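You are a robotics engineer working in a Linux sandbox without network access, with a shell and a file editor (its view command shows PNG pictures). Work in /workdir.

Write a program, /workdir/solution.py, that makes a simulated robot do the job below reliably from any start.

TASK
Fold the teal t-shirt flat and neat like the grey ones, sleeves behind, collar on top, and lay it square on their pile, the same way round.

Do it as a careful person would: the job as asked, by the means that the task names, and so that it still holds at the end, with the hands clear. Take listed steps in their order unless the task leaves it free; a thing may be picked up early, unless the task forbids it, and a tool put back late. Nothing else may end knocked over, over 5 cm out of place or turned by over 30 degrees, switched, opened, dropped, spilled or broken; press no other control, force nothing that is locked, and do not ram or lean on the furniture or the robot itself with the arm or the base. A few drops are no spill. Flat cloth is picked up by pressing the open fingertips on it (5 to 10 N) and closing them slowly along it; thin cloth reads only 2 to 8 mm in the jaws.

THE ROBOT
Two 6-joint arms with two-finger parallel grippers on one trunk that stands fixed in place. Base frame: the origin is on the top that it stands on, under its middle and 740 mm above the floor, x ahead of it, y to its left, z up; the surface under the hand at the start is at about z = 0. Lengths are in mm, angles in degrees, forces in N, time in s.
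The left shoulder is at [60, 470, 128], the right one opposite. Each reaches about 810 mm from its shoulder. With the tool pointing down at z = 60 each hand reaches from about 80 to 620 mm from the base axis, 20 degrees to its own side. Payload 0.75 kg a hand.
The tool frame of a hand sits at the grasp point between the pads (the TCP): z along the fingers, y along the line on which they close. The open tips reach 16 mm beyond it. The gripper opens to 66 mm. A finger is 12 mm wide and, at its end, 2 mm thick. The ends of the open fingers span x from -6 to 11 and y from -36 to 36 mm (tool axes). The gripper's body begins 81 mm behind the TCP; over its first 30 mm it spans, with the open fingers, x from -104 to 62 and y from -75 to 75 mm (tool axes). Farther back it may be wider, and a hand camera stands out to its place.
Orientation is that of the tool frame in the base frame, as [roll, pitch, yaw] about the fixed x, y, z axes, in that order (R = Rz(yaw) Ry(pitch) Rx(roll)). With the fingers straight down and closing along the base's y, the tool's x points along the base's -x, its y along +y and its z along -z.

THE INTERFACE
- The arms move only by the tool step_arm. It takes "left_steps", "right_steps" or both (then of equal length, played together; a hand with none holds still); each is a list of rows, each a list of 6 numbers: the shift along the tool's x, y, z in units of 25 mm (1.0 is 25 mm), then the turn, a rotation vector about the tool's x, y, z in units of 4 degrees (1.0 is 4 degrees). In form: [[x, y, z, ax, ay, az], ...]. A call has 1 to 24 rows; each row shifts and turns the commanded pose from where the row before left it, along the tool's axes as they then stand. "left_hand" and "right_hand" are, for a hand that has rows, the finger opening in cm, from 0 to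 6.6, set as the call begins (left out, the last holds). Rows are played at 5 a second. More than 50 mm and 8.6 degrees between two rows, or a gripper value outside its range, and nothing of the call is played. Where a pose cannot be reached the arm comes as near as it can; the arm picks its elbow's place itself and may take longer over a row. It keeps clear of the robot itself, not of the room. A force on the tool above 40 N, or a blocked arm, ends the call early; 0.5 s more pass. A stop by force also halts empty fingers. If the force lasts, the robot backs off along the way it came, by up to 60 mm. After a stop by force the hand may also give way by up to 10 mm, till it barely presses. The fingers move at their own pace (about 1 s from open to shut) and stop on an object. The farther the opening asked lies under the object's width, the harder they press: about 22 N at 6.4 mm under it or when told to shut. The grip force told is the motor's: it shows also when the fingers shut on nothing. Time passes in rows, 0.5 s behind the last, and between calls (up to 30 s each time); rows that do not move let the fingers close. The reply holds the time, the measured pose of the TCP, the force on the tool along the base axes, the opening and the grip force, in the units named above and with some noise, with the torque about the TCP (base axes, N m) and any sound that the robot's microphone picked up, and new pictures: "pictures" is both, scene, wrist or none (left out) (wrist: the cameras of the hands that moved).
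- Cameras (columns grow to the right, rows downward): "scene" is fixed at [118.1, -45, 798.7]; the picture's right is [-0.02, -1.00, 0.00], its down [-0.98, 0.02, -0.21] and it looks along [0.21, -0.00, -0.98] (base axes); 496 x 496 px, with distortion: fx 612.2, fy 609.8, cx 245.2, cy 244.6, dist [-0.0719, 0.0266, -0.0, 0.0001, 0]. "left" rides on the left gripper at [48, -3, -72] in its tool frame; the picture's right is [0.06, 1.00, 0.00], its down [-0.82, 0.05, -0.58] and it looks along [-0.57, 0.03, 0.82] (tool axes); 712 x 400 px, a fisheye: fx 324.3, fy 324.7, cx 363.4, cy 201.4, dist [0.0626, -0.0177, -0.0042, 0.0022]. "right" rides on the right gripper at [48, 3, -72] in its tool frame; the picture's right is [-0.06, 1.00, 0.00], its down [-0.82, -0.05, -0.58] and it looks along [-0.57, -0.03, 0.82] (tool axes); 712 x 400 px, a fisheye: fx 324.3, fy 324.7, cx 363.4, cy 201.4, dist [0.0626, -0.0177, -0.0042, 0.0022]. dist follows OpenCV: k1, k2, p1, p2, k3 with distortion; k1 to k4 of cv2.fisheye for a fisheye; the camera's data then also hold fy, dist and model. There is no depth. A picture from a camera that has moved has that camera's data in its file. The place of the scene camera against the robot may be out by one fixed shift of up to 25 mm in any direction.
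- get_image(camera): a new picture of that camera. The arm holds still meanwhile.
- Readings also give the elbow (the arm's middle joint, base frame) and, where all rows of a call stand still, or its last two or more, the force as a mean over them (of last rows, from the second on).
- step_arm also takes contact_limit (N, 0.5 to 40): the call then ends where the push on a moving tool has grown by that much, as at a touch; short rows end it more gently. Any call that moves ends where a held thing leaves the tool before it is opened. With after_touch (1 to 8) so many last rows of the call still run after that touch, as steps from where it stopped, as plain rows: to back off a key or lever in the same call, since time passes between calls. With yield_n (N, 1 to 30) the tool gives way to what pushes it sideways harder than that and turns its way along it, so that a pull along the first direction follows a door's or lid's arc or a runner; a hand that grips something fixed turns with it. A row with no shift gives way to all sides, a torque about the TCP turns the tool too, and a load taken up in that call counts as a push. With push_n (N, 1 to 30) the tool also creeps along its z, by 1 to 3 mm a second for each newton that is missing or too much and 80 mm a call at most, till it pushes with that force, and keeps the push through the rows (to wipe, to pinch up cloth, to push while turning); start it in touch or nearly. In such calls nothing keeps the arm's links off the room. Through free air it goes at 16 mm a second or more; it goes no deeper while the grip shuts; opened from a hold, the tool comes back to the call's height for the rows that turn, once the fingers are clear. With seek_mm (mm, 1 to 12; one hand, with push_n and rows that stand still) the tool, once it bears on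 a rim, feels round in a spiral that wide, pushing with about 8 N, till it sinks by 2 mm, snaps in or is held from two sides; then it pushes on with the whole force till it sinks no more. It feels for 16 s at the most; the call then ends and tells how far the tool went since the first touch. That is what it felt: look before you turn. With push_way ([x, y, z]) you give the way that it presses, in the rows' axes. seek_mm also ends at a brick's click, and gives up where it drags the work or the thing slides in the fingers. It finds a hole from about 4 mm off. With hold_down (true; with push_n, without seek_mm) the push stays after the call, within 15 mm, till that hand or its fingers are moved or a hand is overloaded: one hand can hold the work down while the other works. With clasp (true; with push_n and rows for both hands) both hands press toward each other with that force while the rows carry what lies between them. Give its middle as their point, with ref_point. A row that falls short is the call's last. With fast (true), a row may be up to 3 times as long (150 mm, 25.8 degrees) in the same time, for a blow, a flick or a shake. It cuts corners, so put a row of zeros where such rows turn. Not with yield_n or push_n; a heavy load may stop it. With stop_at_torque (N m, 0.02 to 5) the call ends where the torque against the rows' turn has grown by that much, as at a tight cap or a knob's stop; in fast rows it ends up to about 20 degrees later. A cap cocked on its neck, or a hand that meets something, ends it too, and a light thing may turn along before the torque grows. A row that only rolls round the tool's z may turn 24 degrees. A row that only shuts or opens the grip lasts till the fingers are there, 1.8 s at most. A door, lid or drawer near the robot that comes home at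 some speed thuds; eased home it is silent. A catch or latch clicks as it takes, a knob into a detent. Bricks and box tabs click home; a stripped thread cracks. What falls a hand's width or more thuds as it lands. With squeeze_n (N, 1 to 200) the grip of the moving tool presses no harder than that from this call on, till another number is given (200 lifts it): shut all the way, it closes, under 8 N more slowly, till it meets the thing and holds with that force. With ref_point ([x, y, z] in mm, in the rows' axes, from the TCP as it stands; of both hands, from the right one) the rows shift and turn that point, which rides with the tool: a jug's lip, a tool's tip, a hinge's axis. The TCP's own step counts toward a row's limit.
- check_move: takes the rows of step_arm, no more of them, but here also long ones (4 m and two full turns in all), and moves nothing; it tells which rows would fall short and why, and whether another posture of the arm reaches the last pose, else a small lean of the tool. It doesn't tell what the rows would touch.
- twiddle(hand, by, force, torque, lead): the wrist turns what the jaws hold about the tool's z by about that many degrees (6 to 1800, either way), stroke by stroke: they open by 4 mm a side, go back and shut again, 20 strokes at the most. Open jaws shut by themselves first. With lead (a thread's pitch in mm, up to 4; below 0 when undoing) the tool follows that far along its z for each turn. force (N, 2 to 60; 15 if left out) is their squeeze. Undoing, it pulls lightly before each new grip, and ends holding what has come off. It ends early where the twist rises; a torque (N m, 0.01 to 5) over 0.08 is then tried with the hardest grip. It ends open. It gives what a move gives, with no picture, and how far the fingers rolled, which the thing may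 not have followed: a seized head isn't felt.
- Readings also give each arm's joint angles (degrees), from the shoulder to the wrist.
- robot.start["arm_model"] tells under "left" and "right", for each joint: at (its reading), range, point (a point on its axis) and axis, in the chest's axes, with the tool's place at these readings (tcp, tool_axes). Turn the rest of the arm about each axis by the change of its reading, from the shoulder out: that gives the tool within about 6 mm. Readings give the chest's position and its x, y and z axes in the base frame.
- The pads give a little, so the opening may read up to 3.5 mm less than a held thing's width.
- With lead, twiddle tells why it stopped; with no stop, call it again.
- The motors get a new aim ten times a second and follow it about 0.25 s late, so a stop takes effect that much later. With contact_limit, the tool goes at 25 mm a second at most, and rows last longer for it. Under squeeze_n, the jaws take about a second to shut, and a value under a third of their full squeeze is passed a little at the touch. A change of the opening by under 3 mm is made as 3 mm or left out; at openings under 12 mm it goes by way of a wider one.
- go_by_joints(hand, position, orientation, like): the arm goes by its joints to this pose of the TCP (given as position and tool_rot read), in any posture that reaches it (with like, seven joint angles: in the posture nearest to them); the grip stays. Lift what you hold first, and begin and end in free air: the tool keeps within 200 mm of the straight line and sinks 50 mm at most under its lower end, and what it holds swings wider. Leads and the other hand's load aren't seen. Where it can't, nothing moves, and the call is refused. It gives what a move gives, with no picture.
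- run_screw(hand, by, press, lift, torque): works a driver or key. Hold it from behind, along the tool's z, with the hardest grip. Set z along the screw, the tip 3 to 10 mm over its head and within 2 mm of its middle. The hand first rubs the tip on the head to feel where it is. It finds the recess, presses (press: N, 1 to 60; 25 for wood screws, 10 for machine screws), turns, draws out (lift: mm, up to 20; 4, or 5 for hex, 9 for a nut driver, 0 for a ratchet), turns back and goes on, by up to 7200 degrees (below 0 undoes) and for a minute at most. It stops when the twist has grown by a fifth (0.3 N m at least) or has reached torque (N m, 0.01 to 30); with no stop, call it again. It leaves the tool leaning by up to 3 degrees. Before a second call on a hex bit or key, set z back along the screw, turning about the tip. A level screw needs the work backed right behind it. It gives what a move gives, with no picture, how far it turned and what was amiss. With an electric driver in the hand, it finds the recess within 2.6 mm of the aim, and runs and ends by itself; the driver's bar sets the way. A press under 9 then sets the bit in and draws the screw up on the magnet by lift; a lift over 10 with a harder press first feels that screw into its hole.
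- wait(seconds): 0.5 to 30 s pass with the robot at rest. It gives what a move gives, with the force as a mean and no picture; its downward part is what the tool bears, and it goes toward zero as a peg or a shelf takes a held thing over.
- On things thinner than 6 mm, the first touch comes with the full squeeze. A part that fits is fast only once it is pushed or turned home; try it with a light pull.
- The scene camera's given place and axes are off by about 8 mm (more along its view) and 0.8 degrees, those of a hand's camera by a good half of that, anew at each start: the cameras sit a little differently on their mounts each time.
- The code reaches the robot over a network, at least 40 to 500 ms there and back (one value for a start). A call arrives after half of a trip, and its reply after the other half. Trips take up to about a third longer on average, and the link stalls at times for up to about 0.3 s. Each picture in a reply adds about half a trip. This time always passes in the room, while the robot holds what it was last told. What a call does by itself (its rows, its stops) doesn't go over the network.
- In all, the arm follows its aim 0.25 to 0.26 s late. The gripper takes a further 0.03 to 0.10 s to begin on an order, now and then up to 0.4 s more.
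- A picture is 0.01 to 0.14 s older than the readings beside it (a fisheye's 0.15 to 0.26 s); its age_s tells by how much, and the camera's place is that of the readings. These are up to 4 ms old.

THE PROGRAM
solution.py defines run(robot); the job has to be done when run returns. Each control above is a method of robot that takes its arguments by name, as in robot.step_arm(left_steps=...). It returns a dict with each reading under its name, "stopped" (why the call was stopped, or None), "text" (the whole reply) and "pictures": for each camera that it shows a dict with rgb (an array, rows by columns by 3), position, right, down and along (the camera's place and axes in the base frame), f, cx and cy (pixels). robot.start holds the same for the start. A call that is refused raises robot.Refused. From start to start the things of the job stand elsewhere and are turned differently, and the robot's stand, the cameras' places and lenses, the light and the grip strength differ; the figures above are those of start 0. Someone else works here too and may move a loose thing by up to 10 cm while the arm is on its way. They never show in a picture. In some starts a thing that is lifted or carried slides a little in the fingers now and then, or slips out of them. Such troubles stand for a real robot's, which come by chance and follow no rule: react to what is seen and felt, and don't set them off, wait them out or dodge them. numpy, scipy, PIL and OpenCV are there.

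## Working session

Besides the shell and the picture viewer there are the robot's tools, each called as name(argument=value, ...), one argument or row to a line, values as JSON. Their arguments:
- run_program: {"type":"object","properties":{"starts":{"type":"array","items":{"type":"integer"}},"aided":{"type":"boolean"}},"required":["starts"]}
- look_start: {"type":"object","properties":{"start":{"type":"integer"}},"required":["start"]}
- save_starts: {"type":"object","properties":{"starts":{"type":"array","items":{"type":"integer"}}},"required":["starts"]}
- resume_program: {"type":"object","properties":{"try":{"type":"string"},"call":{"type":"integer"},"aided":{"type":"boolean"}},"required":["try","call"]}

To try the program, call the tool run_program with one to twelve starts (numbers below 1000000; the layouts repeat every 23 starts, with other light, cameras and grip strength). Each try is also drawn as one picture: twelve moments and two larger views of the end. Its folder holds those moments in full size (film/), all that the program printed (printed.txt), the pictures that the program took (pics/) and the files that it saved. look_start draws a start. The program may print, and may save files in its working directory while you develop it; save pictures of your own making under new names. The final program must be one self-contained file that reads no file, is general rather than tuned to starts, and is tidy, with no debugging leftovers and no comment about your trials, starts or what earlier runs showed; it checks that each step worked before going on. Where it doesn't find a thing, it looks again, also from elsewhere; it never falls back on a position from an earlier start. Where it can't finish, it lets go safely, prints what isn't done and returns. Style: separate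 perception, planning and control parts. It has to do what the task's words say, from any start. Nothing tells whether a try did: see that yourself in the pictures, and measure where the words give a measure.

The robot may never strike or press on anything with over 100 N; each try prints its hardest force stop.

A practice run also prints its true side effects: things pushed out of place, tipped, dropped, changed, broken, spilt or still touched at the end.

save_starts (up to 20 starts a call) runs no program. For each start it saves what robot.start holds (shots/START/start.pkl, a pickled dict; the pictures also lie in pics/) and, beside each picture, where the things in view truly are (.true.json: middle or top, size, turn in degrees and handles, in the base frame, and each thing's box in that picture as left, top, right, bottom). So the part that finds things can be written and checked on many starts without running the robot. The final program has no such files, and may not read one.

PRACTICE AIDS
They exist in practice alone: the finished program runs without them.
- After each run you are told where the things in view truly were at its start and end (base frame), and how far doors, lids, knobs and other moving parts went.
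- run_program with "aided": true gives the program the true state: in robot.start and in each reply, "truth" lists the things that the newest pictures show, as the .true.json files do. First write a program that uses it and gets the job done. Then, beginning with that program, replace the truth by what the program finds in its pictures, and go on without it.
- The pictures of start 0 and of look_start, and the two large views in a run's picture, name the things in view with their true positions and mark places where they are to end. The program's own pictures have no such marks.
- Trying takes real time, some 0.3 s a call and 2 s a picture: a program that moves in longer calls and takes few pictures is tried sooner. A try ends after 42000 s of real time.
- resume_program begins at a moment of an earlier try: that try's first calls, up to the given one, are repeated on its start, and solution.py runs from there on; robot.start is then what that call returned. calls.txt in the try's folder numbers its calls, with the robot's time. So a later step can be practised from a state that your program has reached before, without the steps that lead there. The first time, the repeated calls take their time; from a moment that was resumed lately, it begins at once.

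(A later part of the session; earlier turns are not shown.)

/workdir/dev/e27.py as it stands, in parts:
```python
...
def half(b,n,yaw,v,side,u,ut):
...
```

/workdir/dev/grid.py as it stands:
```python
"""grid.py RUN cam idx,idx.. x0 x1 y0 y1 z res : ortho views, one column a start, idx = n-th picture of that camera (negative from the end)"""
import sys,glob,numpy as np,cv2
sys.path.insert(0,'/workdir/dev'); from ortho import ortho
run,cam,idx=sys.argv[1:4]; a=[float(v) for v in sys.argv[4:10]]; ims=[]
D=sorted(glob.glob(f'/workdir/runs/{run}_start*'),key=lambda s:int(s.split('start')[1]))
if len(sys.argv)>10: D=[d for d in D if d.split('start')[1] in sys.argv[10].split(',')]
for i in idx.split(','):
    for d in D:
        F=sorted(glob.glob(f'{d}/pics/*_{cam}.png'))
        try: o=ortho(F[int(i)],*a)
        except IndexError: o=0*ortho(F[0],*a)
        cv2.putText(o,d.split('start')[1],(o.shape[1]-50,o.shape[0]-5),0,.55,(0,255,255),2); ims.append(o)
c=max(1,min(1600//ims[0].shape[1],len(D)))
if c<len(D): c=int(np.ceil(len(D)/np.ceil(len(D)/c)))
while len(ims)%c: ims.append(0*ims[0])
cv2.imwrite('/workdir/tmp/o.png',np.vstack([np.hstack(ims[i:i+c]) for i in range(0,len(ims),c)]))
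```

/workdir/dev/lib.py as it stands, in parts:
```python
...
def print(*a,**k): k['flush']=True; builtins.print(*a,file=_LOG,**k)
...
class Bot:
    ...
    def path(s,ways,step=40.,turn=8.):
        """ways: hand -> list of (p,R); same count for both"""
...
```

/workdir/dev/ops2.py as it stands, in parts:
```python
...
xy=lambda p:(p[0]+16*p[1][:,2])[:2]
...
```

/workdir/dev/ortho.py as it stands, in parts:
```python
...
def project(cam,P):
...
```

View /workdir/tmp/o1.png

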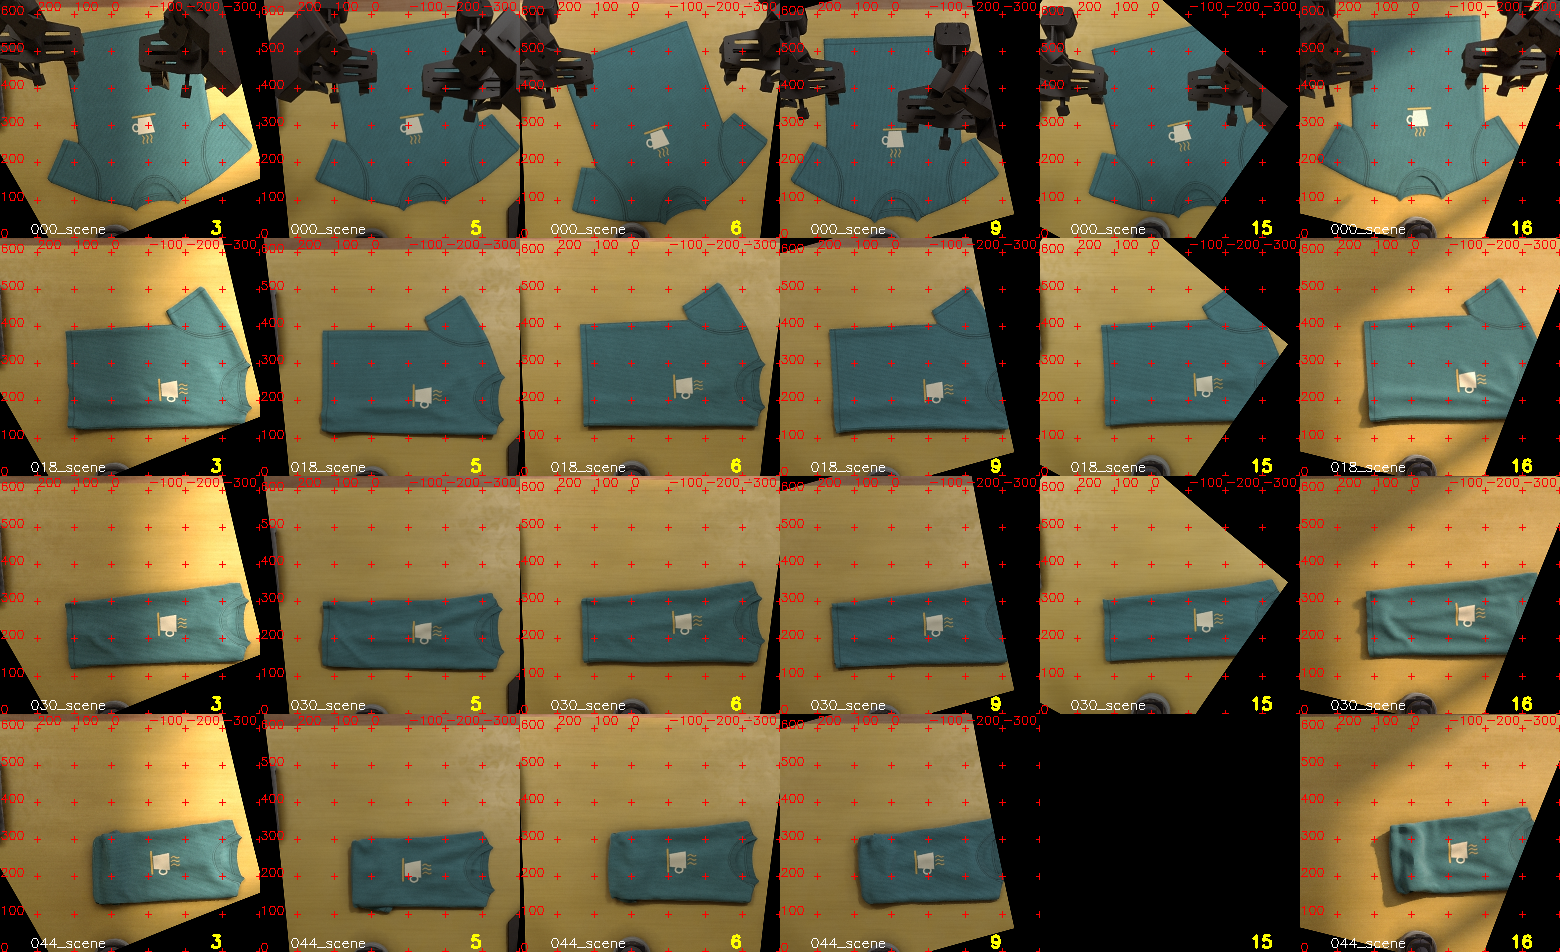

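View /workdir/tmp/o2.png

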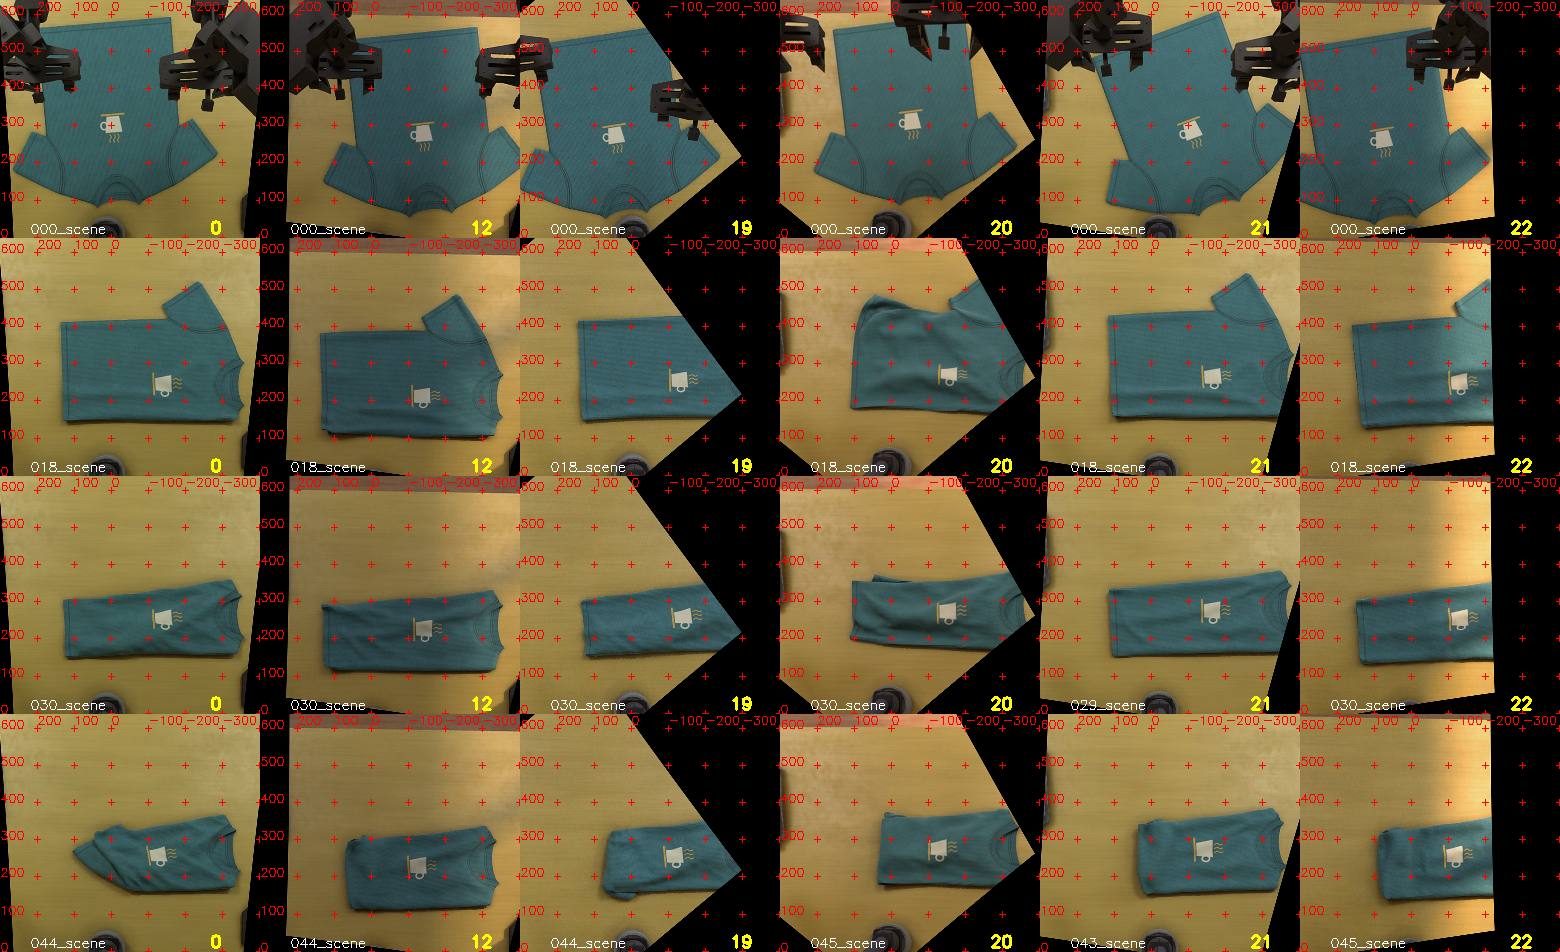

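```bash
cd /workdir; python3 dev/grid.py 043 left 1,-1 230 640 200 680 45 1.8 3,5,6,9,16,20; cat runs/043_start6/printed.txt | tail -20; ls runs/043_start6/film; cat shots/0/pics/000_left.true.json
```

```text
variant e,100
00_0s.png
01_15s.png
02_30s.png
03_39s.png
04_52s.png
05_63s.png
06_69s.png
07_85s.png
08_96s.png
09_112s.png
10_126s.png
11_137s.png
{"time_s": 0.0, "things": [{"name": "teal t-shirt", "centre": [317.0, -9.0, 2.0], "corners": [[592.0, -167.0, 2.0], [559.0, 196.0, 3.0], [166.0, 253.0, 3.0], [216.0, -294.0, 3.0]], "top_z": 8.0, "own_corners": [[592.0, -167.0, 2.0], [559.0, 196.0, 3.0], [166.0, 253.0, 3.0], [216.0, -294.0, 3.0]], "lies_open": 1.0, "neck": [94.0, -29.0, 2.0], "box": [-17, -161, 621, 262]}, {"name": "folded grey t-shirt", "centre": [430.0, 408.0, 31.0], "size": [215.0, 244.0, 21.0], "yaw": 91.0, "tilt": 0, "foot_top_z": [21.0, 41.0], "box": [555, 79, 715, 268]}, {"name": "folded grey t-shirt", "centre": [422.0, 403.0, 10.0], "size": [215.0, 244.0, 21.0], "yaw": 89.0, "tilt": 0, "foot_top_z": [-2.0, 22.0], "box": [539, 63, 703, 213]}]}
```

View /workdir/tmp/o.png

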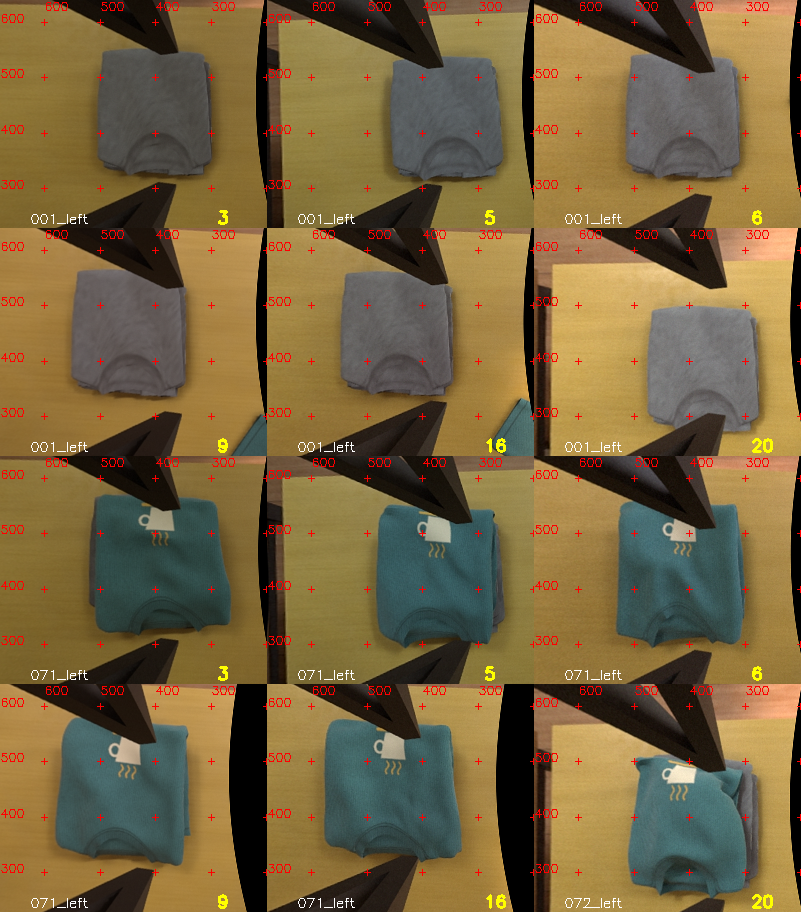

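View /workdir/runs/043_start6/film.png

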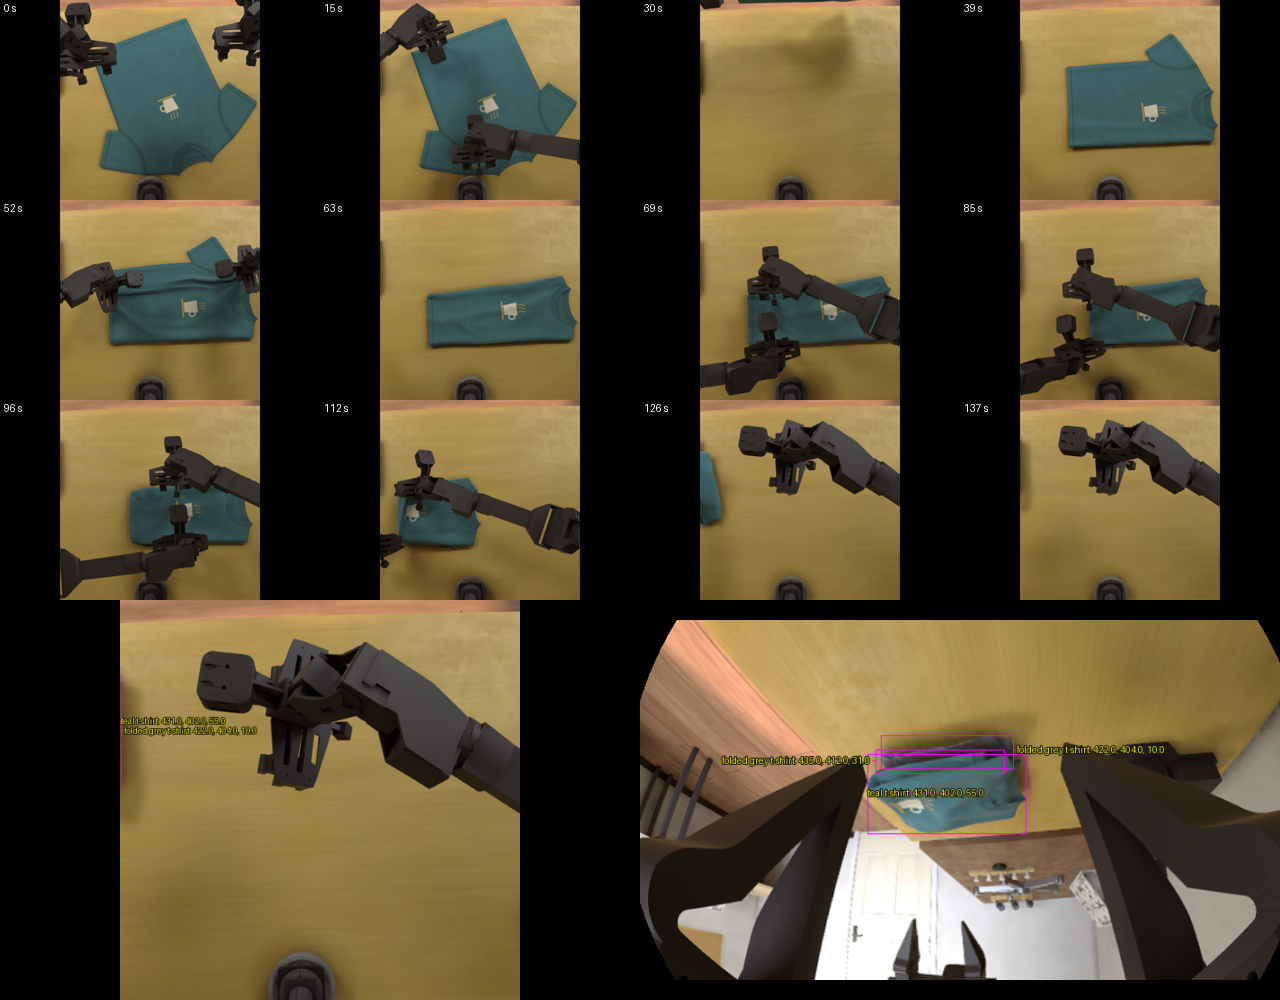

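```bash
cd /workdir; cat > tmp/col.py <<'E'
import glob,json,sys,numpy as np,cv2
sys.path.insert(0,'dev'); from ortho import project
def samp(f,pts):
    cam=json.load(open(f[:-4]+'.json')); im=cv2.GaussianBlur(cv2.imread(f)[:,:,::-1].astype('f4'),(0,0),2)
    u,v=project(cam,np.array(pts,float)); ok=(u>3)&(v>3)&(u<im.shape[1]-3)&(v<im.shape[0]-3)
    return im[v[ok].astype(int),u[ok].astype(int)]
def st(c):
    if not len(c): return ''
    R,G,B=np.median(c,0); return '%3d %3d %3d t=%5.2f y=%5.2f g=%5.2f'%(R,G,B,(G+B-2*R)/(G+B+2*R),(R-B)/(R+B),(G-R)/(G+R))
for d in sorted(glob.glob('runs/043_*')):
    s=d.split('start')[1]; T=json.load(open(f'shots/{s}/pics/000_left.true.json'))['things']
    P=([t['centre'] for t in T if 'grey' in t['name']]+[[430,408,31]])[0]
    f=d+'/pics/001_left.png'
    print(s,'grey',st(samp(f,[[P[0]+a,P[1]+b,41] for a in(-30,0,30) for b in(-30,0,30)])),'| table',st(samp(f,[[P[0]+a,P[1]+170,0] for a in(-30,0,30)])),'| floor',st(samp(f,[[700,P[1]+a,0] for a in(100,130,160)])))
print()
for s in range(0,26):
    T=json.load(open(f'shots/{s}/pics/000_left.true.json'))['things']; c=[t['centre'] for t in T if 'teal' in t['name']][0]
    print(s,*[st(samp(f'shots/{s}/pics/000_{k}.png',[[c[0]+a-60,c[1]+b,3] for a in(-50,0,50) for b in(-100,-70,70,100)]))+' |' for k in('scene','left','right')])
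E
python3 tmp/col.py; python3 -c "
import pickle;d=pickle.load(open('shots/0/start.pkl','rb'));print(d.keys());print({k:v for k,v in d['pictures']['left'].items() if k!='rgb'});print({k:v for k,v in d['pictures']['scene'].items() if k!='rgb'})
import numpy as np
for s in range(26):
  d=pickle.load(open(f'shots/{s}/start.pkl','rb'));print(s,d['left_position'],d['left_tool_rot'],d['right_position'],d['right_tool_rot'])"; python3 -c "import scipy,cv2,numpy,sys;print(scipy.__version__,cv2.__version__,numpy.__version__,sys.version)"
```

```text
0 grey 100 102  98 t= 0.00 y= 0.01 g= 0.01 | table 159 134  68 t=-0.22 y= 0.40 g=-0.09 | floor  30  23  16 t=-0.20 y= 0.29 g=-0.13
12 grey  88  91  96 t= 0.03 y=-0.04 g= 0.02 | table 143 126  68 t=-0.19 y= 0.35 g=-0.06 | floor  20  15   8 t=-0.27 y= 0.42 g=-0.15
15 grey  95 103 106 t= 0.05 y=-0.06 g= 0.04 | table 150 135  73 t=-0.18 y= 0.34 g=-0.05 | floor  60  61  61 t= 0.01 y=-0.01 g= 0.00
16 grey  95  91  90 t=-0.03 y= 0.03 g=-0.02 | table 148 122  61 t=-0.24 y= 0.41 g=-0.10 | floor  32  24  19 t=-0.20 y= 0.26 g=-0.14
19 grey  94  96  95 t= 0.01 y=-0.01 g= 0.01 | table 149 126  64 t=-0.22 y= 0.40 g=-0.08 | floor  21  16  11 t=-0.20 y= 0.29 g=-0.13
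20 grey 120 119 120 t=-0.00 y= 0.00 g=-0.00 | table 196 161  82 t=-0.23 y= 0.41 g=-0.10 | floor  49  41  36 t=-0.12 y= 0.16 g=-0.09
21 grey 104 107 109 t= 0.02 y=-0.02 g= 0.01 | table 168 142  74 t=-0.22 y= 0.39 g=-0.08 | floor  85  77  71 t=-0.07 y= 0.09 g=-0.05
22 grey  93  93  97 t= 0.01 y=-0.02 g= 0.00 | table 138 116  62 t=-0.22 y= 0.38 g=-0.09 | floor  46  41  36 t=-0.09 y= 0.12 g=-0.06
3 grey  77  75  69 t=-0.03 y= 0.05 g=-0.01 | table 130 106  48 t=-0.25 y= 0.46 g=-0.10 | floor  37  33  29 t=-0.09 y= 0.12 g=-0.07
5 grey  87  92  94 t= 0.03 y=-0.04 g= 0.03 | table 145 127  65 t=-0.20 y= 0.38 g=-0.06 | floor  21  16   9 t=-0.24 y= 0.38 g=-0.13
6 grey 104 101 101 t=-0.01 y= 0.01 g=-0.01 | table 161 127  65 t=-0.25 y= 0.42 g=-0.12 | floor  39  25  14 t=-0.33 y= 0.46 g=-0.23
9 grey  95  87  85 t=-0.05 y= 0.06 g=-0.04 | table 154 118  57 t=-0.27 y= 0.46 g=-0.13 | floor  24  16  11 t=-0.27 y= 0.37 g=-0.19

0  56  93  93 t= 0.24 y=-0.24 g= 0.24 |  67 105 102 t= 0.21 y=-0.20 g= 0.22 |  60  94  93 t= 0.22 y=-0.21 g= 0.22 |
1  76 116 117 t= 0.21 y=-0.21 g= 0.21 |  92 131 127 t= 0.17 y=-0.16 g= 0.18 |  |
2  71 113 110 t= 0.22 y=-0.21 g= 0.22 |  87 129 122 t= 0.18 y=-0.17 g= 0.20 |  |
3  71 104 101 t= 0.18 y=-0.17 g= 0.19 |  66  96  92 t= 0.17 y=-0.16 g= 0.18 |  75 109 105 t= 0.17 y=-0.16 g= 0.18 |
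4  58  91  89 t= 0.21 y=-0.21 g= 0.22 |  63  95  91 t= 0.19 y=-0.18 g= 0.20 |  60  94  90 t= 0.21 y=-0.20 g= 0.22 |
5  57  90  92 t= 0.23 y=-0.23 g= 0.22 |  63 103 108 t= 0.25 y=-0.26 g= 0.24 |  54  88  91 t= 0.25 y=-0.25 g= 0.24 |
6  57  89  90 t= 0.22 y=-0.22 g= 0.22 |  67  97  97 t= 0.18 y=-0.19 g= 0.18 |  |
7  56  88  90 t= 0.23 y=-0.24 g= 0.23 |  65  98 100 t= 0.21 y=-0.21 g= 0.20 |  65 105 108 t= 0.24 y=-0.25 g= 0.23 |
8  64  99  98 t= 0.21 y=-0.21 g= 0.21 |  |  |
9  56  89  93 t= 0.23 y=-0.24 g= 0.22 |  72 102 102 t= 0.17 y=-0.17 g= 0.17 |  60  95  99 t= 0.23 y=-0.24 g= 0.22 |
10  56  91  99 t= 0.26 y=-0.28 g= 0.24 |  58  92 102 t= 0.25 y=-0.27 g= 0.23 |  52  85  93 t= 0.26 y=-0.28 g= 0.24 |
11  60  89  88 t= 0.20 y=-0.19 g= 0.20 |  63  94  93 t= 0.20 y=-0.19 g= 0.20 |  |
12  48  76  81 t= 0.24 y=-0.25 g= 0.22 |  53  83  89 t= 0.23 y=-0.25 g= 0.22 |  53  86  93 t= 0.25 y=-0.27 g= 0.23 |
13  74 112 107 t= 0.19 y=-0.18 g= 0.20 |  81 116 107 t= 0.16 y=-0.14 g= 0.18 | 107 139 124 t= 0.10 y=-0.07 g= 0.13 |
14  61  96  97 t= 0.22 y=-0.23 g= 0.22 |  65  99 101 t= 0.21 y=-0.22 g= 0.21 |  66 103 107 t= 0.23 y=-0.24 g= 0.22 |
15  59  95  98 t= 0.24 y=-0.24 g= 0.23 |  65 106 110 t= 0.25 y=-0.26 g= 0.24 |  62  99 103 t= 0.24 y=-0.24 g= 0.23 |
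16  96 137 132 t= 0.17 y=-0.16 g= 0.18 | 109 149 141 t= 0.14 y=-0.13 g= 0.15 | 100 130 118 t= 0.11 y=-0.08 g= 0.13 |
17  60  95  97 t= 0.23 y=-0.24 g= 0.23 |  70 106 110 t= 0.21 y=-0.22 g= 0.20 |  64 104 108 t= 0.24 y=-0.25 g= 0.23 |
18  66 100  97 t= 0.20 y=-0.19 g= 0.20 |  67 101 105 t= 0.21 y=-0.22 g= 0.20 |  63  96  98 t= 0.21 y=-0.22 g= 0.21 |
19  58  94  99 t= 0.25 y=-0.26 g= 0.24 |  |  60  96  99 t= 0.23 y=-0.24 g= 0.23 |
20  59  89  89 t= 0.20 y=-0.20 g= 0.20 |  69 104 105 t= 0.20 y=-0.21 g= 0.20 |  66 106 110 t= 0.24 y=-0.24 g= 0.23 |
21  62  99 102 t= 0.24 y=-0.24 g= 0.23 |  63  99 102 t= 0.23 y=-0.24 g= 0.22 |  51  85  87 t= 0.25 y=-0.26 g= 0.25 |
22  52  82  86 t= 0.23 y=-0.24 g= 0.22 |  64  97 100 t= 0.21 y=-0.22 g= 0.20 |  |
23  67  99 101 t= 0.20 y=-0.20 g= 0.20 |  65 100 105 t= 0.22 y=-0.23 g= 0.21 |  67 104 109 t= 0.23 y=-0.24 g= 0.22 |
24  54  86  89 t= 0.23 y=-0.24 g= 0.23 |  56  90  96 t= 0.25 y=-0.26 g= 0.23 |  63 102 108 t= 0.25 y=-0.26 g= 0.23 |
25  61  98  99 t= 0.23 y=-0.24 g= 0.23 |  72 113 116 t= 0.23 y=-0.23 g= 0.22 |  60  97 101 t= 0.25 y=-0.25 g= 0.24 |
dict_keys(['stopped', 'text', 'clock', 'left_position', 'left_tool_rot', 'left_force', 'left_moment', 'left_finger_gap', 'left_gripper_force', 'left_joint angles', 'left_elbow', 'right_position', 'right_tool_rot', 'right_force', 'right_moment', 'right_finger_gap', 'right_gripper_force', 'right_joint angles', 'right_elbow', 'chest position', 'chest axes', 'pictures', 'arm_model'])
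{'position': array([290. ,  99.2, 277.2]), 'right': array([-0.0518,  0.9985,  0.0151]), 'down': array([0.8223, 0.034 , 0.5679]), 'along': array([ 0.5666,  0.0418, -0.823 ]), 'f': 324.3, 'cx': 363.4, 'cy': 201.4, 'fy': 324.7, 'dist': array([ 0.0626, -0.0177, -0.0042,  0.0022]), 'model': 'fisheye', 'age_s': 0.218}
{'position': array([118.1, -45. , 798.7]), 'right': array([-0.0228, -0.9997,  0.    ]), 'down': array([-0.9765,  0.0223, -0.2145]), 'along': array([ 0.2144, -0.0049, -0.9767]), 'f': 612.2, 'cx': 245.2, 'cy': 244.6, 'fy': 609.8, 'dist': array([-0.0719,  0.0266, -0.    ,  0.0001,  0.    ]), 'model': 'radial', 'age_s': 0.025}
0 [336.4, 103.5, 205.6] [179.2, -0.6, 179.6] [304.5, -177.9, 258.7] [-179.3, -0.6, 180.0]
1 [339.9, 93.2, 205.3] [179.3, -0.5, 179.7] [370.3, -190.2, 205.5] [-179.4, -0.8, -179.8]
2 [326.6, 132.0, 205.2] [179.2, -0.6, 179.7] [363.2, -203.8, 205.9] [-179.4, -0.6, -179.7]
3 [342.7, 81.0, 240.4] [179.2, -0.6, 179.6] [310.4, -166.6, 265.6] [-179.3, -0.7, -179.8]
4 [338.7, 97.6, 205.3] [179.2, -0.5, 179.7] [315.6, -157.1, 275.2] [-179.4, -0.6, -179.7]
5 [350.4, 38.4, 204.1] [179.1, -0.6, 179.7] [300.9, -185.7, 259.7] [-179.2, -0.6, -179.8]
6 [327.3, 129.8, 232.3] [179.3, -0.6, 179.7] [352.3, -223.7, 247.4] [-179.3, -0.7, -179.7]
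7 [328.0, 128.6, 205.6] [179.3, -0.6, 179.8] [321.9, -143.2, 264.4] [-179.4, -0.6, -179.6]
8 [381.7, 165.9, 205.5] [179.5, -0.8, 179.6] [366.4, -198.3, 205.6] [-179.3, -0.7, -179.7]
9 [325.7, 134.6, 228.1] [179.2, -0.6, 179.7] [270.3, -101.8, 265.8] [-179.3, -0.5, -179.7]
10 [337.8, 101.0, 226.6] [179.2, -0.6, 179.7] [264.7, -114.7, 285.7] [-179.2, -0.5, -179.8]
11 [335.9, 104.1, 205.5] [179.2, -0.5, 179.6] [379.6, -170.9, 205.9] [-179.5, -0.7, -179.8]
12 [349.6, 44.6, 205.0] [179.2, -0.6, 179.7] [325.1, -262.0, 251.6] [-179.5, -0.6, -179.9]
13 [339.4, 94.5, 205.7] [179.3, -0.5, 179.6] [361.8, -206.6, 205.6] [-179.3, -0.7, -179.7]
14 [340.3, 89.0, 204.9] [179.3, -0.7, 179.7] [335.7, -248.5, 259.4] [-179.4, -0.6, -179.9]
15 [331.6, 118.9, 205.3] [179.2, -0.6, 179.7] [307.9, -170.9, 241.1] [-179.3, -0.6, -179.7]
16 [296.6, 192.1, 257.4] [179.3, -0.6, 179.7] [330.3, -122.0, 205.7] [-179.3, -0.6, -179.7]
17 [302.8, 182.5, 291.5] [179.2, -0.6, 179.8] [340.3, -91.4, 204.6] [-179.1, -0.6, -179.8]
18 [337.1, 99.8, 205.2] [179.2, -0.6, 179.6] [307.9, -172.2, 257.7] [-179.3, -0.4, -179.8]
19 [347.9, 230.3, 236.0] [179.5, -0.8, 179.8] [276.8, -79.0, 258.4] [-179.4, -0.6, -179.6]
20 [327.3, 128.7, 205.5] [179.3, -0.6, 179.7] [309.1, -170.6, 283.7] [-179.5, -0.6, -179.7]
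21 [338.4, 98.1, 250.6] [179.2, -0.5, 179.8] [302.2, -181.5, 252.6] [-179.4, -0.6, -179.8]
22 [317.4, 272.5, 285.9] [179.5, -0.6, 179.9] [349.0, -48.0, 203.8] [-179.1, -0.7, -179.8]
23 [340.1, 90.7, 233.4] [179.2, -0.6, 179.6] [317.7, -152.3, 205.9] [-179.3, -0.4, 179.9]
24 [341.9, 84.5, 205.7] [179.3, -0.6, 179.7] [316.0, -156.2, 267.3] [-179.2, -0.6, -179.8]
25 [329.9, 122.5, 204.9] [179.1, -0.7, 179.7] [324.3, -137.2, 261.0] [-179.3, -0.6, -179.7]
1.16.1 4.12.0 2.3.5 3.13.15 (main, Aug  5 2026, 12:25:43) [GCC 15.3.0]
```

```bash
cd /workdir; cat > dev/sol.py <<'E'
"""Fold the teal t-shirt like the grey ones and lay it on their pile.

The shirt lies flat and face up, and stays face up throughout. Each fold is made by pinching
the cloth on the fold line, lifting it and laying it down over the part that hangs: first one
side with its sleeve, then the other, then the hem, then the lower half. The left hand then
draws the packet by a corner up onto the pile.

Lengths are in mm and angles in degrees. A thing's own frame has u along its length, away from
the collar, and v to the left of that. Poses are those of the fingertips.
"""
from collections import namedtuple
from dataclasses import dataclass, replace

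import cv2
import numpy as np
from scipy import ndimage
from scipy.optimize import least_squares
from scipy.spatial.transform import Rotation

HANDS = ('left', 'right')
Pose = namedtuple('Pose', 'tip axes')


class Unfinished(Exception):
    """The job cannot be carried on."""


class Blocked(Unfinished):
    """A move was stopped on its way."""


def heading(angle):
    return np.array([np.cos(np.radians(angle)), np.sin(np.radians(angle))])


def bearing(vector):
    return np.degrees(np.arctan2(vector[1], vector[0]))


def wrapped(angle):
    return (angle + 180) % 360 - 180


def pose(xy, z, yaw, pitch=0., roll=0.):
    """Fingers down, closing across yaw; pitch points them toward yaw, roll to the left of it."""
    turn = Rotation.from_euler('ZXY', [yaw, roll, -pitch], degrees=True).as_matrix()
    return Pose(np.array([*xy, z], float), turn @ np.diag([-1., 1., -1.]))


def shifted(start, x=0., y=0., z=0.):
    return Pose(start.tip + [x, y, z], start.axes)


# ---------------------------------------------------------------------------------------------
# Perception
# ---------------------------------------------------------------------------------------------

HALF_OUTLINE = [(-1, 0), (-2, 14), (-7, 38), (-11, 48), (-18, 57), (-8, 68), (-3, 77), (19, 137),
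                (34, 172), (96, 274), (106, 281), (204, 220), (190, 184), (483, 182)]
SHOULDER, HEM = 32., 461.               # u of the two ends of a side fold
UNFOLDED = 600.                         # an edge this far out cuts nothing off the outline
PILE_LENGTH, PILE_WIDTH, PILE_TOP = 244., 215., 41.
FINGERS_IN_PICTURE = [[(0, 165), (100, 150), (250, 112), (278, 125), (280, 165), (215, 400), (0, 400)],
                      [(724, 195), (480, 122), (440, 135), (438, 185), (500, 400), (724, 400)]]


class DistanceMap:
    """Signed distance to a region of the shirt's frame, negative inside."""
    CORNER, SIZE = np.array([-150., -400.]), 800

    def __init__(self, inside):
        self.values = ndimage.distance_transform_edt(~inside) - ndimage.distance_transform_edt(inside)

    @classmethod
    def cells(cls):
        return cls.CORNER + np.stack(np.mgrid[:cls.SIZE, :cls.SIZE], -1)

    @classmethod
    def of_outline(cls, half):
        corners = np.array(half + [(u, -v) for u, v in reversed(half)]) - cls.CORNER
        blank = np.zeros((cls.SIZE, cls.SIZE), np.uint8)
        return cls(cv2.fillPoly(blank, [corners[:, ::-1].astype(np.int32)], 1) > 0)

    def __call__(self, uv):
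        return ndimage.map_coordinates(self.values, np.moveaxis(uv - self.CORNER, -1, 0), order=1, mode='nearest')


OUTLINE = DistanceMap.of_outline(HALF_OUTLINE)


@dataclass(frozen=True)
class Thing:
    """Something that lies at xy, with its u along yaw."""
    xy: np.ndarray
    yaw: float
    sizes: tuple = ()

    def point(self, u, v):
        return self.xy + u * heading(self.yaw) + v * heading(self.yaw + 90)

    def local(self, xy):
        return (xy - self.xy) @ np.array([heading(self.yaw), heading(self.yaw + 90)]).T

    def moved(self, shift, turn=0., pivot=None):
        pivot = self.xy if pivot is None else pivot
        arm = self.xy - pivot
        return replace(self, xy=pivot + shift + arm[0] * heading(turn) + arm[1] * heading(turn + 90),
                       yaw=self.yaw + turn)


@dataclass(frozen=True)
class Shirt(Thing):
    """xy is the neck. sizes: left edge at shoulder and hem, right edge likewise, and length."""
    levels: tuple = (3.,)
    motif: DistanceMap = None

    @staticmethod
    def shows_in(rgb):
        red, green = rgb[..., 0], rgb[..., 1]
        return green - red > np.maximum(4, .06 * (green + red))

    def edges(self, u):
        """How far the left and the right fold lie from the middle at u."""
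        share = (u - SHOULDER) / (HEM - SHOULDER)
        return tuple(top + (low - top) * share for top, low in (self.sizes[:2], self.sizes[2:4]))

    def distance(self, xy):
        uv = self.local(xy)
        u, v = uv[..., 0], uv[..., 1]
        left, right = self.edges(u)
        parts = [OUTLINE(uv), v - left, -v - right, u - self.sizes[4]]
        return np.maximum.reduce(parts + ([-self.motif(uv)] if self.motif else []))


@dataclass(frozen=True)
class Pile(Thing):
    """xy is the middle."""
    levels: tuple = (12., PILE_TOP - 8)

    @staticmethod
    def shows_in(rgb):
        red, blue = rgb[..., 0], rgb[..., 2]
        return (red - blue < .2 * (red + blue)) & (red + blue > 50) & ~Shirt.shows_in(rgb)

    def distance(self, xy):
        return (np.abs(self.local(xy)) - [PILE_LENGTH / 2, PILE_WIDTH / 2]).max(-1)


def project(picture, points):
    """Column and row of base-frame points, and whether the lens shows them well."""
    x, y, z = np.moveaxis((points - picture['position']) @ np.array(
        [picture['right'], picture['down'], picture['along']]).T, -1, 0)
    off_axis, k = np.hypot(x, y) + 1e-9, picture['dist']
    angle = np.arctan2(off_axis, z)
    if picture['model'] == 'fisheye':
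        radius, good = angle * np.polyval([*k[3::-1], 1], angle ** 2), angle < np.radians(60)
    else:
        slope, good = np.tan(np.minimum(angle, 1)), angle < np.radians(40)
        radius = slope * np.polyval([k[4], k[1], k[0], 1], slope ** 2)
    return (picture['cx'] + picture['f'] * radius * x / off_axis,
            picture['cy'] + picture['fy'] * radius * y / off_axis, good)


def clear_pixels(picture, camera):
    """The pixels that the camera's own open fingers do not cover."""
    clear = np.ones(picture['rgb'].shape[:2], np.uint8)
    if camera in HANDS:
        for finger in map(np.array, FINGERS_IN_PICTURE):
            if camera == 'right':
                finger[:, 0] = 724 - finger[:, 0]
            cv2.fillPoly(clear, [finger.astype(np.int32)], 0)
    return cv2.erode(clear, np.ones((7, 7), np.uint8), borderValue=0)


class View:
    """A picture laid out on a level square round centre, with the cells that show one kind of thing."""
    CELL = 1.5

    def __init__(self, picture, camera, thing, centre, radius):
        self.eye, self.z = np.array(picture['position']), np.mean(thing.levels)
        self.centre, self.radius = np.array(centre, float), radius
        self.cells = self.square(radius, self.CELL)
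        points = np.dstack([self.cells, np.full(self.cells.shape[:2], self.z)])
        column, row, good = project(picture, points)
        where = column.astype(np.float32), row.astype(np.float32)
        self.rgb = cv2.remap(cv2.GaussianBlur(picture['rgb'].astype(np.float32), (0, 0), 1), *where, cv2.INTER_LINEAR)
        self.seen = good & (cv2.remap(clear_pixels(picture, camera), *where, cv2.INTER_NEAREST) > 0)
        share = ndimage.gaussian_filter((thing.shows_in(self.rgb) & self.seen) * 1., 2)
        self.found = self.seen & (share > .5 * ndimage.gaussian_filter(self.seen * 1., 2))
        border = ndimage.binary_dilation(self.found) & ~ndimage.binary_erosion(self.found)
        self.rim = points[border & ndimage.binary_erosion(self.seen, iterations=3)][::7]

    def square(self, radius, cell):
        steps = np.arange(-radius, radius + cell / 2, cell)
        return self.centre + np.stack(np.meshgrid(steps, steps, indexing='ij'), -1)

    def distance(self, thing, points, tilt=(0., 0.), rise=0.):
        """How far the rays to points miss the thing's silhouette, given an error of the camera's place."""
        pivot, turn = np.array([*self.centre, self.z]), Rotation.from_rotvec([*tilt, 0], degrees=True)
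        eye, rays = pivot + turn.apply(self.eye - pivot) + [0, 0, rise], turn.apply(points - self.eye)
        drop = np.minimum(rays[:, 2:], -1)
        return np.minimum.reduce([thing.distance(eye[:2] + rays[:, :2] * (z - eye[2]) / drop) for z in thing.levels])


Match = namedtuple('Match', 'thing spill lack area')
Doubt = namedtuple('Doubt', 'shift turn size tilt rise focus')
FROM_AFAR = Doubt(shift=30., turn=5., size=12., tilt=.7, rise=15., focus=np.inf)
FROM_ABOVE = Doubt(shift=30., turn=5., size=12., tilt=3., rise=8., focus=np.inf)
FROM_NEAR = Doubt(shift=12., turn=3., size=6., tilt=3., rise=5., focus=60.)


def search(view, thing, reach, turns):
    """The shift and turn of the thing, tried on a coarse grid, that best covers what the view shows."""
    every, cell = 4, 4 * view.CELL
    steps = int(reach / cell)
    votes = (np.where(view.found, 1, -1) * view.seen)[::every, ::every].astype(np.float32)
    shifts = cell * (steps - np.stack(np.mgrid[:2 * steps + 1, :2 * steps + 1], -1))
    pivot, tried = view.cells[view.found].mean(0), []
    for turn in turns:
        turned = thing.moved(0., turn, pivot)
        distance = turned.distance(view.square(view.radius + steps * cell, cell))
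        pattern = np.select([distance < 0, distance < 40], [1, -1]).astype(np.float32)
        score = cv2.matchTemplate(pattern, votes, cv2.TM_CCORR) - 20 * (shifts ** 2).sum(-1) / reach ** 2
        best = np.unravel_index(score.argmax(), score.shape)
        tried.append((score[best], turn, turned.moved(shifts[best])))
    return max(tried, key=lambda entry: entry[:2])[2]


def fit(view, thing, doubt):
    """Adjust the thing and the camera's error to the rim in the view; the rim near its centre counts most.

    The match tells the areas that show the thing outside its outline, and that do not inside it.
    """
    spread = np.array([doubt.shift] * 2 + [doubt.turn] + [doubt.tilt] * 2 + [doubt.rise] + [doubt.size] * len(thing.sizes))
    noise = 2 * (1 + (np.linalg.norm(view.rim[:, :2] - view.centre, axis=1) / doubt.focus) ** 2)

    def trial(change):
        change = change * spread
        resized = replace(thing, sizes=tuple(np.add(thing.sizes, change[6:])))
        return resized.moved(change[:2], change[2], view.centre), change[3:5], change[5]

    def errors(change, slack):
        tried, tilt, rise = trial(change)
        miss = view.distance(tried, view.rim, tilt, rise) / (noise + slack)
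        return np.concatenate([.5 * np.sign(miss) * np.sqrt(2 * np.log1p(miss ** 2 / 2)), change])

    change = np.zeros(len(spread))
    for slack in (5., 0.) if len(view.rim) else ():
        change = least_squares(errors, change, args=(slack,), max_nfev=30).x
    thing, tilt, rise = trial(change)
    seen = view.seen & (np.linalg.norm(view.cells - view.centre, axis=-1) < 2 * doubt.focus)
    points = np.column_stack([view.cells[seen], np.full(seen.sum(), view.z)])
    distance, found = view.distance(thing, points, tilt, rise), view.found[seen]
    areas = (found & (distance > 8) & (distance < 150), ~found & (distance < -8), distance < 0)
    return Match(thing, *(area.sum() * view.CELL ** 2 for area in areas))


def misfit(match):
    return (match.spill + match.lack + 1) / (match.area + 1)


def read_motif(view, shirt):
    """The print on the shirt's front, which marks the shirt where its outline does not."""
    holes = ndimage.binary_fill_holes(view.found) & ~view.found & view.seen
    where = (shirt.point(*np.moveaxis(DistanceMap.cells(), -1, 0)[..., None]) - view.cells[0, 0]) / view.CELL
    motif = ndimage.map_coordinates(holes * 1., np.moveaxis(where, -1, 0), order=1) > .5
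    return DistanceMap(motif) if motif.sum() > 300 else None


def collar_forward(view, pile):
    """The pile with its u pointing away from the side where the neckline shows."""
    grey = view.rgb.mean(-1)
    lines = np.abs(ndimage.gaussian_filter(grey, 1) - ndimage.gaussian_filter(grey, 4))

    def neckline(turned):
        u, v = np.moveaxis(turned.local(view.cells), -1, 0)
        window = (u > -90) & (u < -35) & (np.abs(v) < 60) & ndimage.binary_erosion(view.found, iterations=6)
        return lines[window].mean() if window.sum() > 300 else 0.

    return max((replace(pile, yaw=wrapped(pile.yaw + turn)) for turn in (0, 90, 180, 270)), key=neckline)
E
cat > tmp/t1.py <<'E'
import sys,glob,json,time,pickle
ns={}; exec(open('/workdir/dev/sol.py').read(),ns); globals().update(ns)
def load(f):
    c=json.load(open(f[:-4]+'.json')); c={k:(np.array(v) if isinstance(v,list) else v) for k,v in c.items()}; c['rgb']=cv2.imread(f)[:,:,::-1].copy(); return c
U=UNFOLDED
ST=[((U,U,U,U,U),3),((112,100,U,U,U),5),((110,96,108,74,U),7),((110,96,108,74,390),9)]
for d in sorted(glob.glob('/workdir/runs/043_*')):
    F=sorted(glob.glob(d+'/pics/*_scene.png'))[:4]; motif=None
    tr=[eval(l.split('TRUTH')[1]) for l in open(d+'/log.txt') if 'TRUTH' in l]
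    for k,f in enumerate(F):
        t=time.time(); s=Shirt(np.zeros(2),0. if k==0 else 90.,ST[k][0],(ST[k][1],),motif)
        v=View(load(f),'scene',s,(300,0),480); s=s.moved(v.cells[v.found].mean(0)-s.point(230,0))
        s=search(v,s,130,range(-180,180,6) if k==0 else range(-18,19,6)); m=fit(v,s,FROM_AFAR); s=m.thing
        if k==0: motif=read_motif(v,s)
        print(d[-2:],k,s.xy.round(),round(s.yaw,1),np.round(s.sizes),round(m.spill),round(m.lack),round(m.area),'%.1fs'%(time.time()-t), tr[0]['neck'] if k==0 else '')
E
python3 tmp/t1.py
```

```text
t0 0 [103. -17.] 4.5 [600. 600. 600. 600. 600.] 0 13651 190289 0.5s [94, -29, 2]
t0 1 [ 250. -346.] 91.3 [101.  89. 600. 600. 600.] 0 16 135886 0.2s 
t0 2 [ 268. -347.] 92.8 [103.  88. 100.  66. 600.] 0 0 78669 0.2s 
t0 3 [ 275. -330.] 94.9 [104.  79.  99.  63. 403.] 1246 2801 67424 0.2s 
12 0 [  79. -159.] 6.0 [600. 600. 600. 600. 600.] 0 10991 187756 0.4s [111, -152, 2]
12 1 [ 218. -342.] 90.6 [113.  98. 600. 600. 600.] 0 7 139034 0.2s 
12 2 [ 238. -346.] 91.7 [121. 105.  98.  74. 600.] 0 0 88371 0.2s 
12 3 [ 241. -323.] 93.4 [117. 103.  94.  76. 392.] 22 0 74912 0.2s 
15 0 [  82. -123.] 13.2 [600. 600. 600. 600. 600.] 0 16972 172793 0.5s [77, -125, 2]
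15 1 [ 253. -349.] 92.6 [100.  96. 600. 600. 600.] 0 0 119002 0.2s 
15 2 [ 262. -350.] 92.6 [ 99.  98.  98.  71. 600.] 0 0 71456 0.2s 
16 0 [122. -31.] 2.5 [600. 600. 600. 600. 600.] 0 12843 184358 0.4s [112, -18, 2]
16 1 [ 269. -363.] 92.6 [112.  94. 600. 600. 600.] 0 0 121635 0.2s 
16 2 [ 286. -361.] 92.3 [119. 108. 103.  75. 600.] 0 0 76316 0.2s 
16 3 [ 289. -331.] 94.2 [118. 100. 101.  73. 386.] 0 2 65711 0.2s 
19 0 [75. 15.] 8.8 [600. 600. 600. 600. 600.] 0 11192 184021 0.5s [66, 16, 2]
19 1 [ 269. -342.] 92.5 [103.  96. 600. 600. 600.] 0 0 94838 0.2s 
19 2 [ 280. -350.] 94.9 [101.  83.  95.  73. 600.] 0 0 60242 0.1s 
19 3 [ 260. -319.] 90.9 [ 86. 100.  99.  63. 388.] 320 43 52571 0.2s 
20 0 [116. -74.] 7.1 [600. 600. 600. 600. 600.] 0 9677 185746 0.5s [88, -72, 2]
20 1 [ 278. -357.] 87.5 [103. 101. 600. 600. 600.] 1910 320 118280 0.2s 
20 2 [ 287. -361.] 90.2 [111.  82.  99.  88. 600.] 353 416 75735 0.2s 
20 3 [ 270. -330.] 90.0 [ 97.  87. 102.  67. 357.] 308 0 63353 0.2s 
21 0 [  96. -178.] 20.4 [600. 600. 600. 600. 600.] 0 7308 191680 0.5s [84, -157, 2]
21 1 [ 272. -372.] 92.0 [112.  96. 600. 600. 600.] 0 0 140877 0.2s 
21 2 [ 290. -370.] 93.3 [119. 106.  96.  76. 600.] 0 0 89248 0.2s 
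21 3 [ 292. -351.] 93.6 [119. 109.  99.  75. 388.] 34 0 73312 0.2s 
22 0 [63. 46.] 9.4 [600. 600. 600. 600. 600.] 0 9436 193660 0.5s [74, 38, 2]
22 1 [ 266. -337.] 94.5 [109.  97. 600. 600. 600.] 0 0 105055 0.2s 
22 2 [ 270. -337.] 94.4 [112.  98.  99.  75. 600.] 0 0 63526 0.2s 
22 3 [ 267. -318.] 94.1 [109.  99.  97.  74. 408.] 14 0 54752 0.2s 
t3 0 [ 101. -120.] 9.2 [600. 600. 600. 600. 600.] 0 27968 189335 0.5s [113, -111, 2]
t3 1 [ 241. -361.] 92.8 [102.  91. 600. 600. 600.] 0 0 135153 0.2s 
t3 2 [ 251. -358.] 92.4 [107. 101. 104.  73. 600.] 0 0 86634 0.2s 
t3 3 [ 253. -338.] 93.6 [104. 101. 102.  77. 392.] 29 4 72045 0.2s 
t5 0 [ 100. -141.] 8.9 [600. 600. 600. 600. 600.] 0 27104 188872 0.5s [122, -141, 2]
t5 1 [ 212. -346.] 89.5 [102.  98. 600. 600. 600.] 0 0 136562 0.2s 
t5 2 [ 223. -345.] 90.3 [104.  95.  96.  84. 600.] 52 0 85034 0.2s 
t5 3 [ 225. -316.] 91.2 [104.  95.  99.  80. 372.] 124 0 66832 0.2s 
t6 0 [  72. -140.] 19.7 [600. 600. 600. 600. 600.] 0 7736 191176 0.4s [80, -138, 2]
t6 1 [ 246. -349.] 91.9 [111.  97. 600. 600. 600.] 0 0 140314 0.2s 
t6 2 [ 257. -347.] 92.3 [114.  97. 102.  76. 600.] 0 0 87316 0.2s 
t6 3 [ 250. -332.] 90.8 [115.  98. 104.  74. 395.] 18 0 72781 0.2s 
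t9 0 [ 60. -12.] 1.5 [600. 600. 600. 600. 600.] 0 31637 192656 0.5s [83, -34, 2]
t9 1 [ 235. -325.] 92.7 [108.  91. 600. 600. 600.] 0 2570 133661 0.1s 
t9 2 [ 245. -328.] 92.9 [105.  95. 105.  72. 600.] 0 2628 84494 0.1s 
t9 3 [ 252. -287.] 93.9 [110.  94. 102.  72. 374.] 0 2624 72248 0.1s 
```

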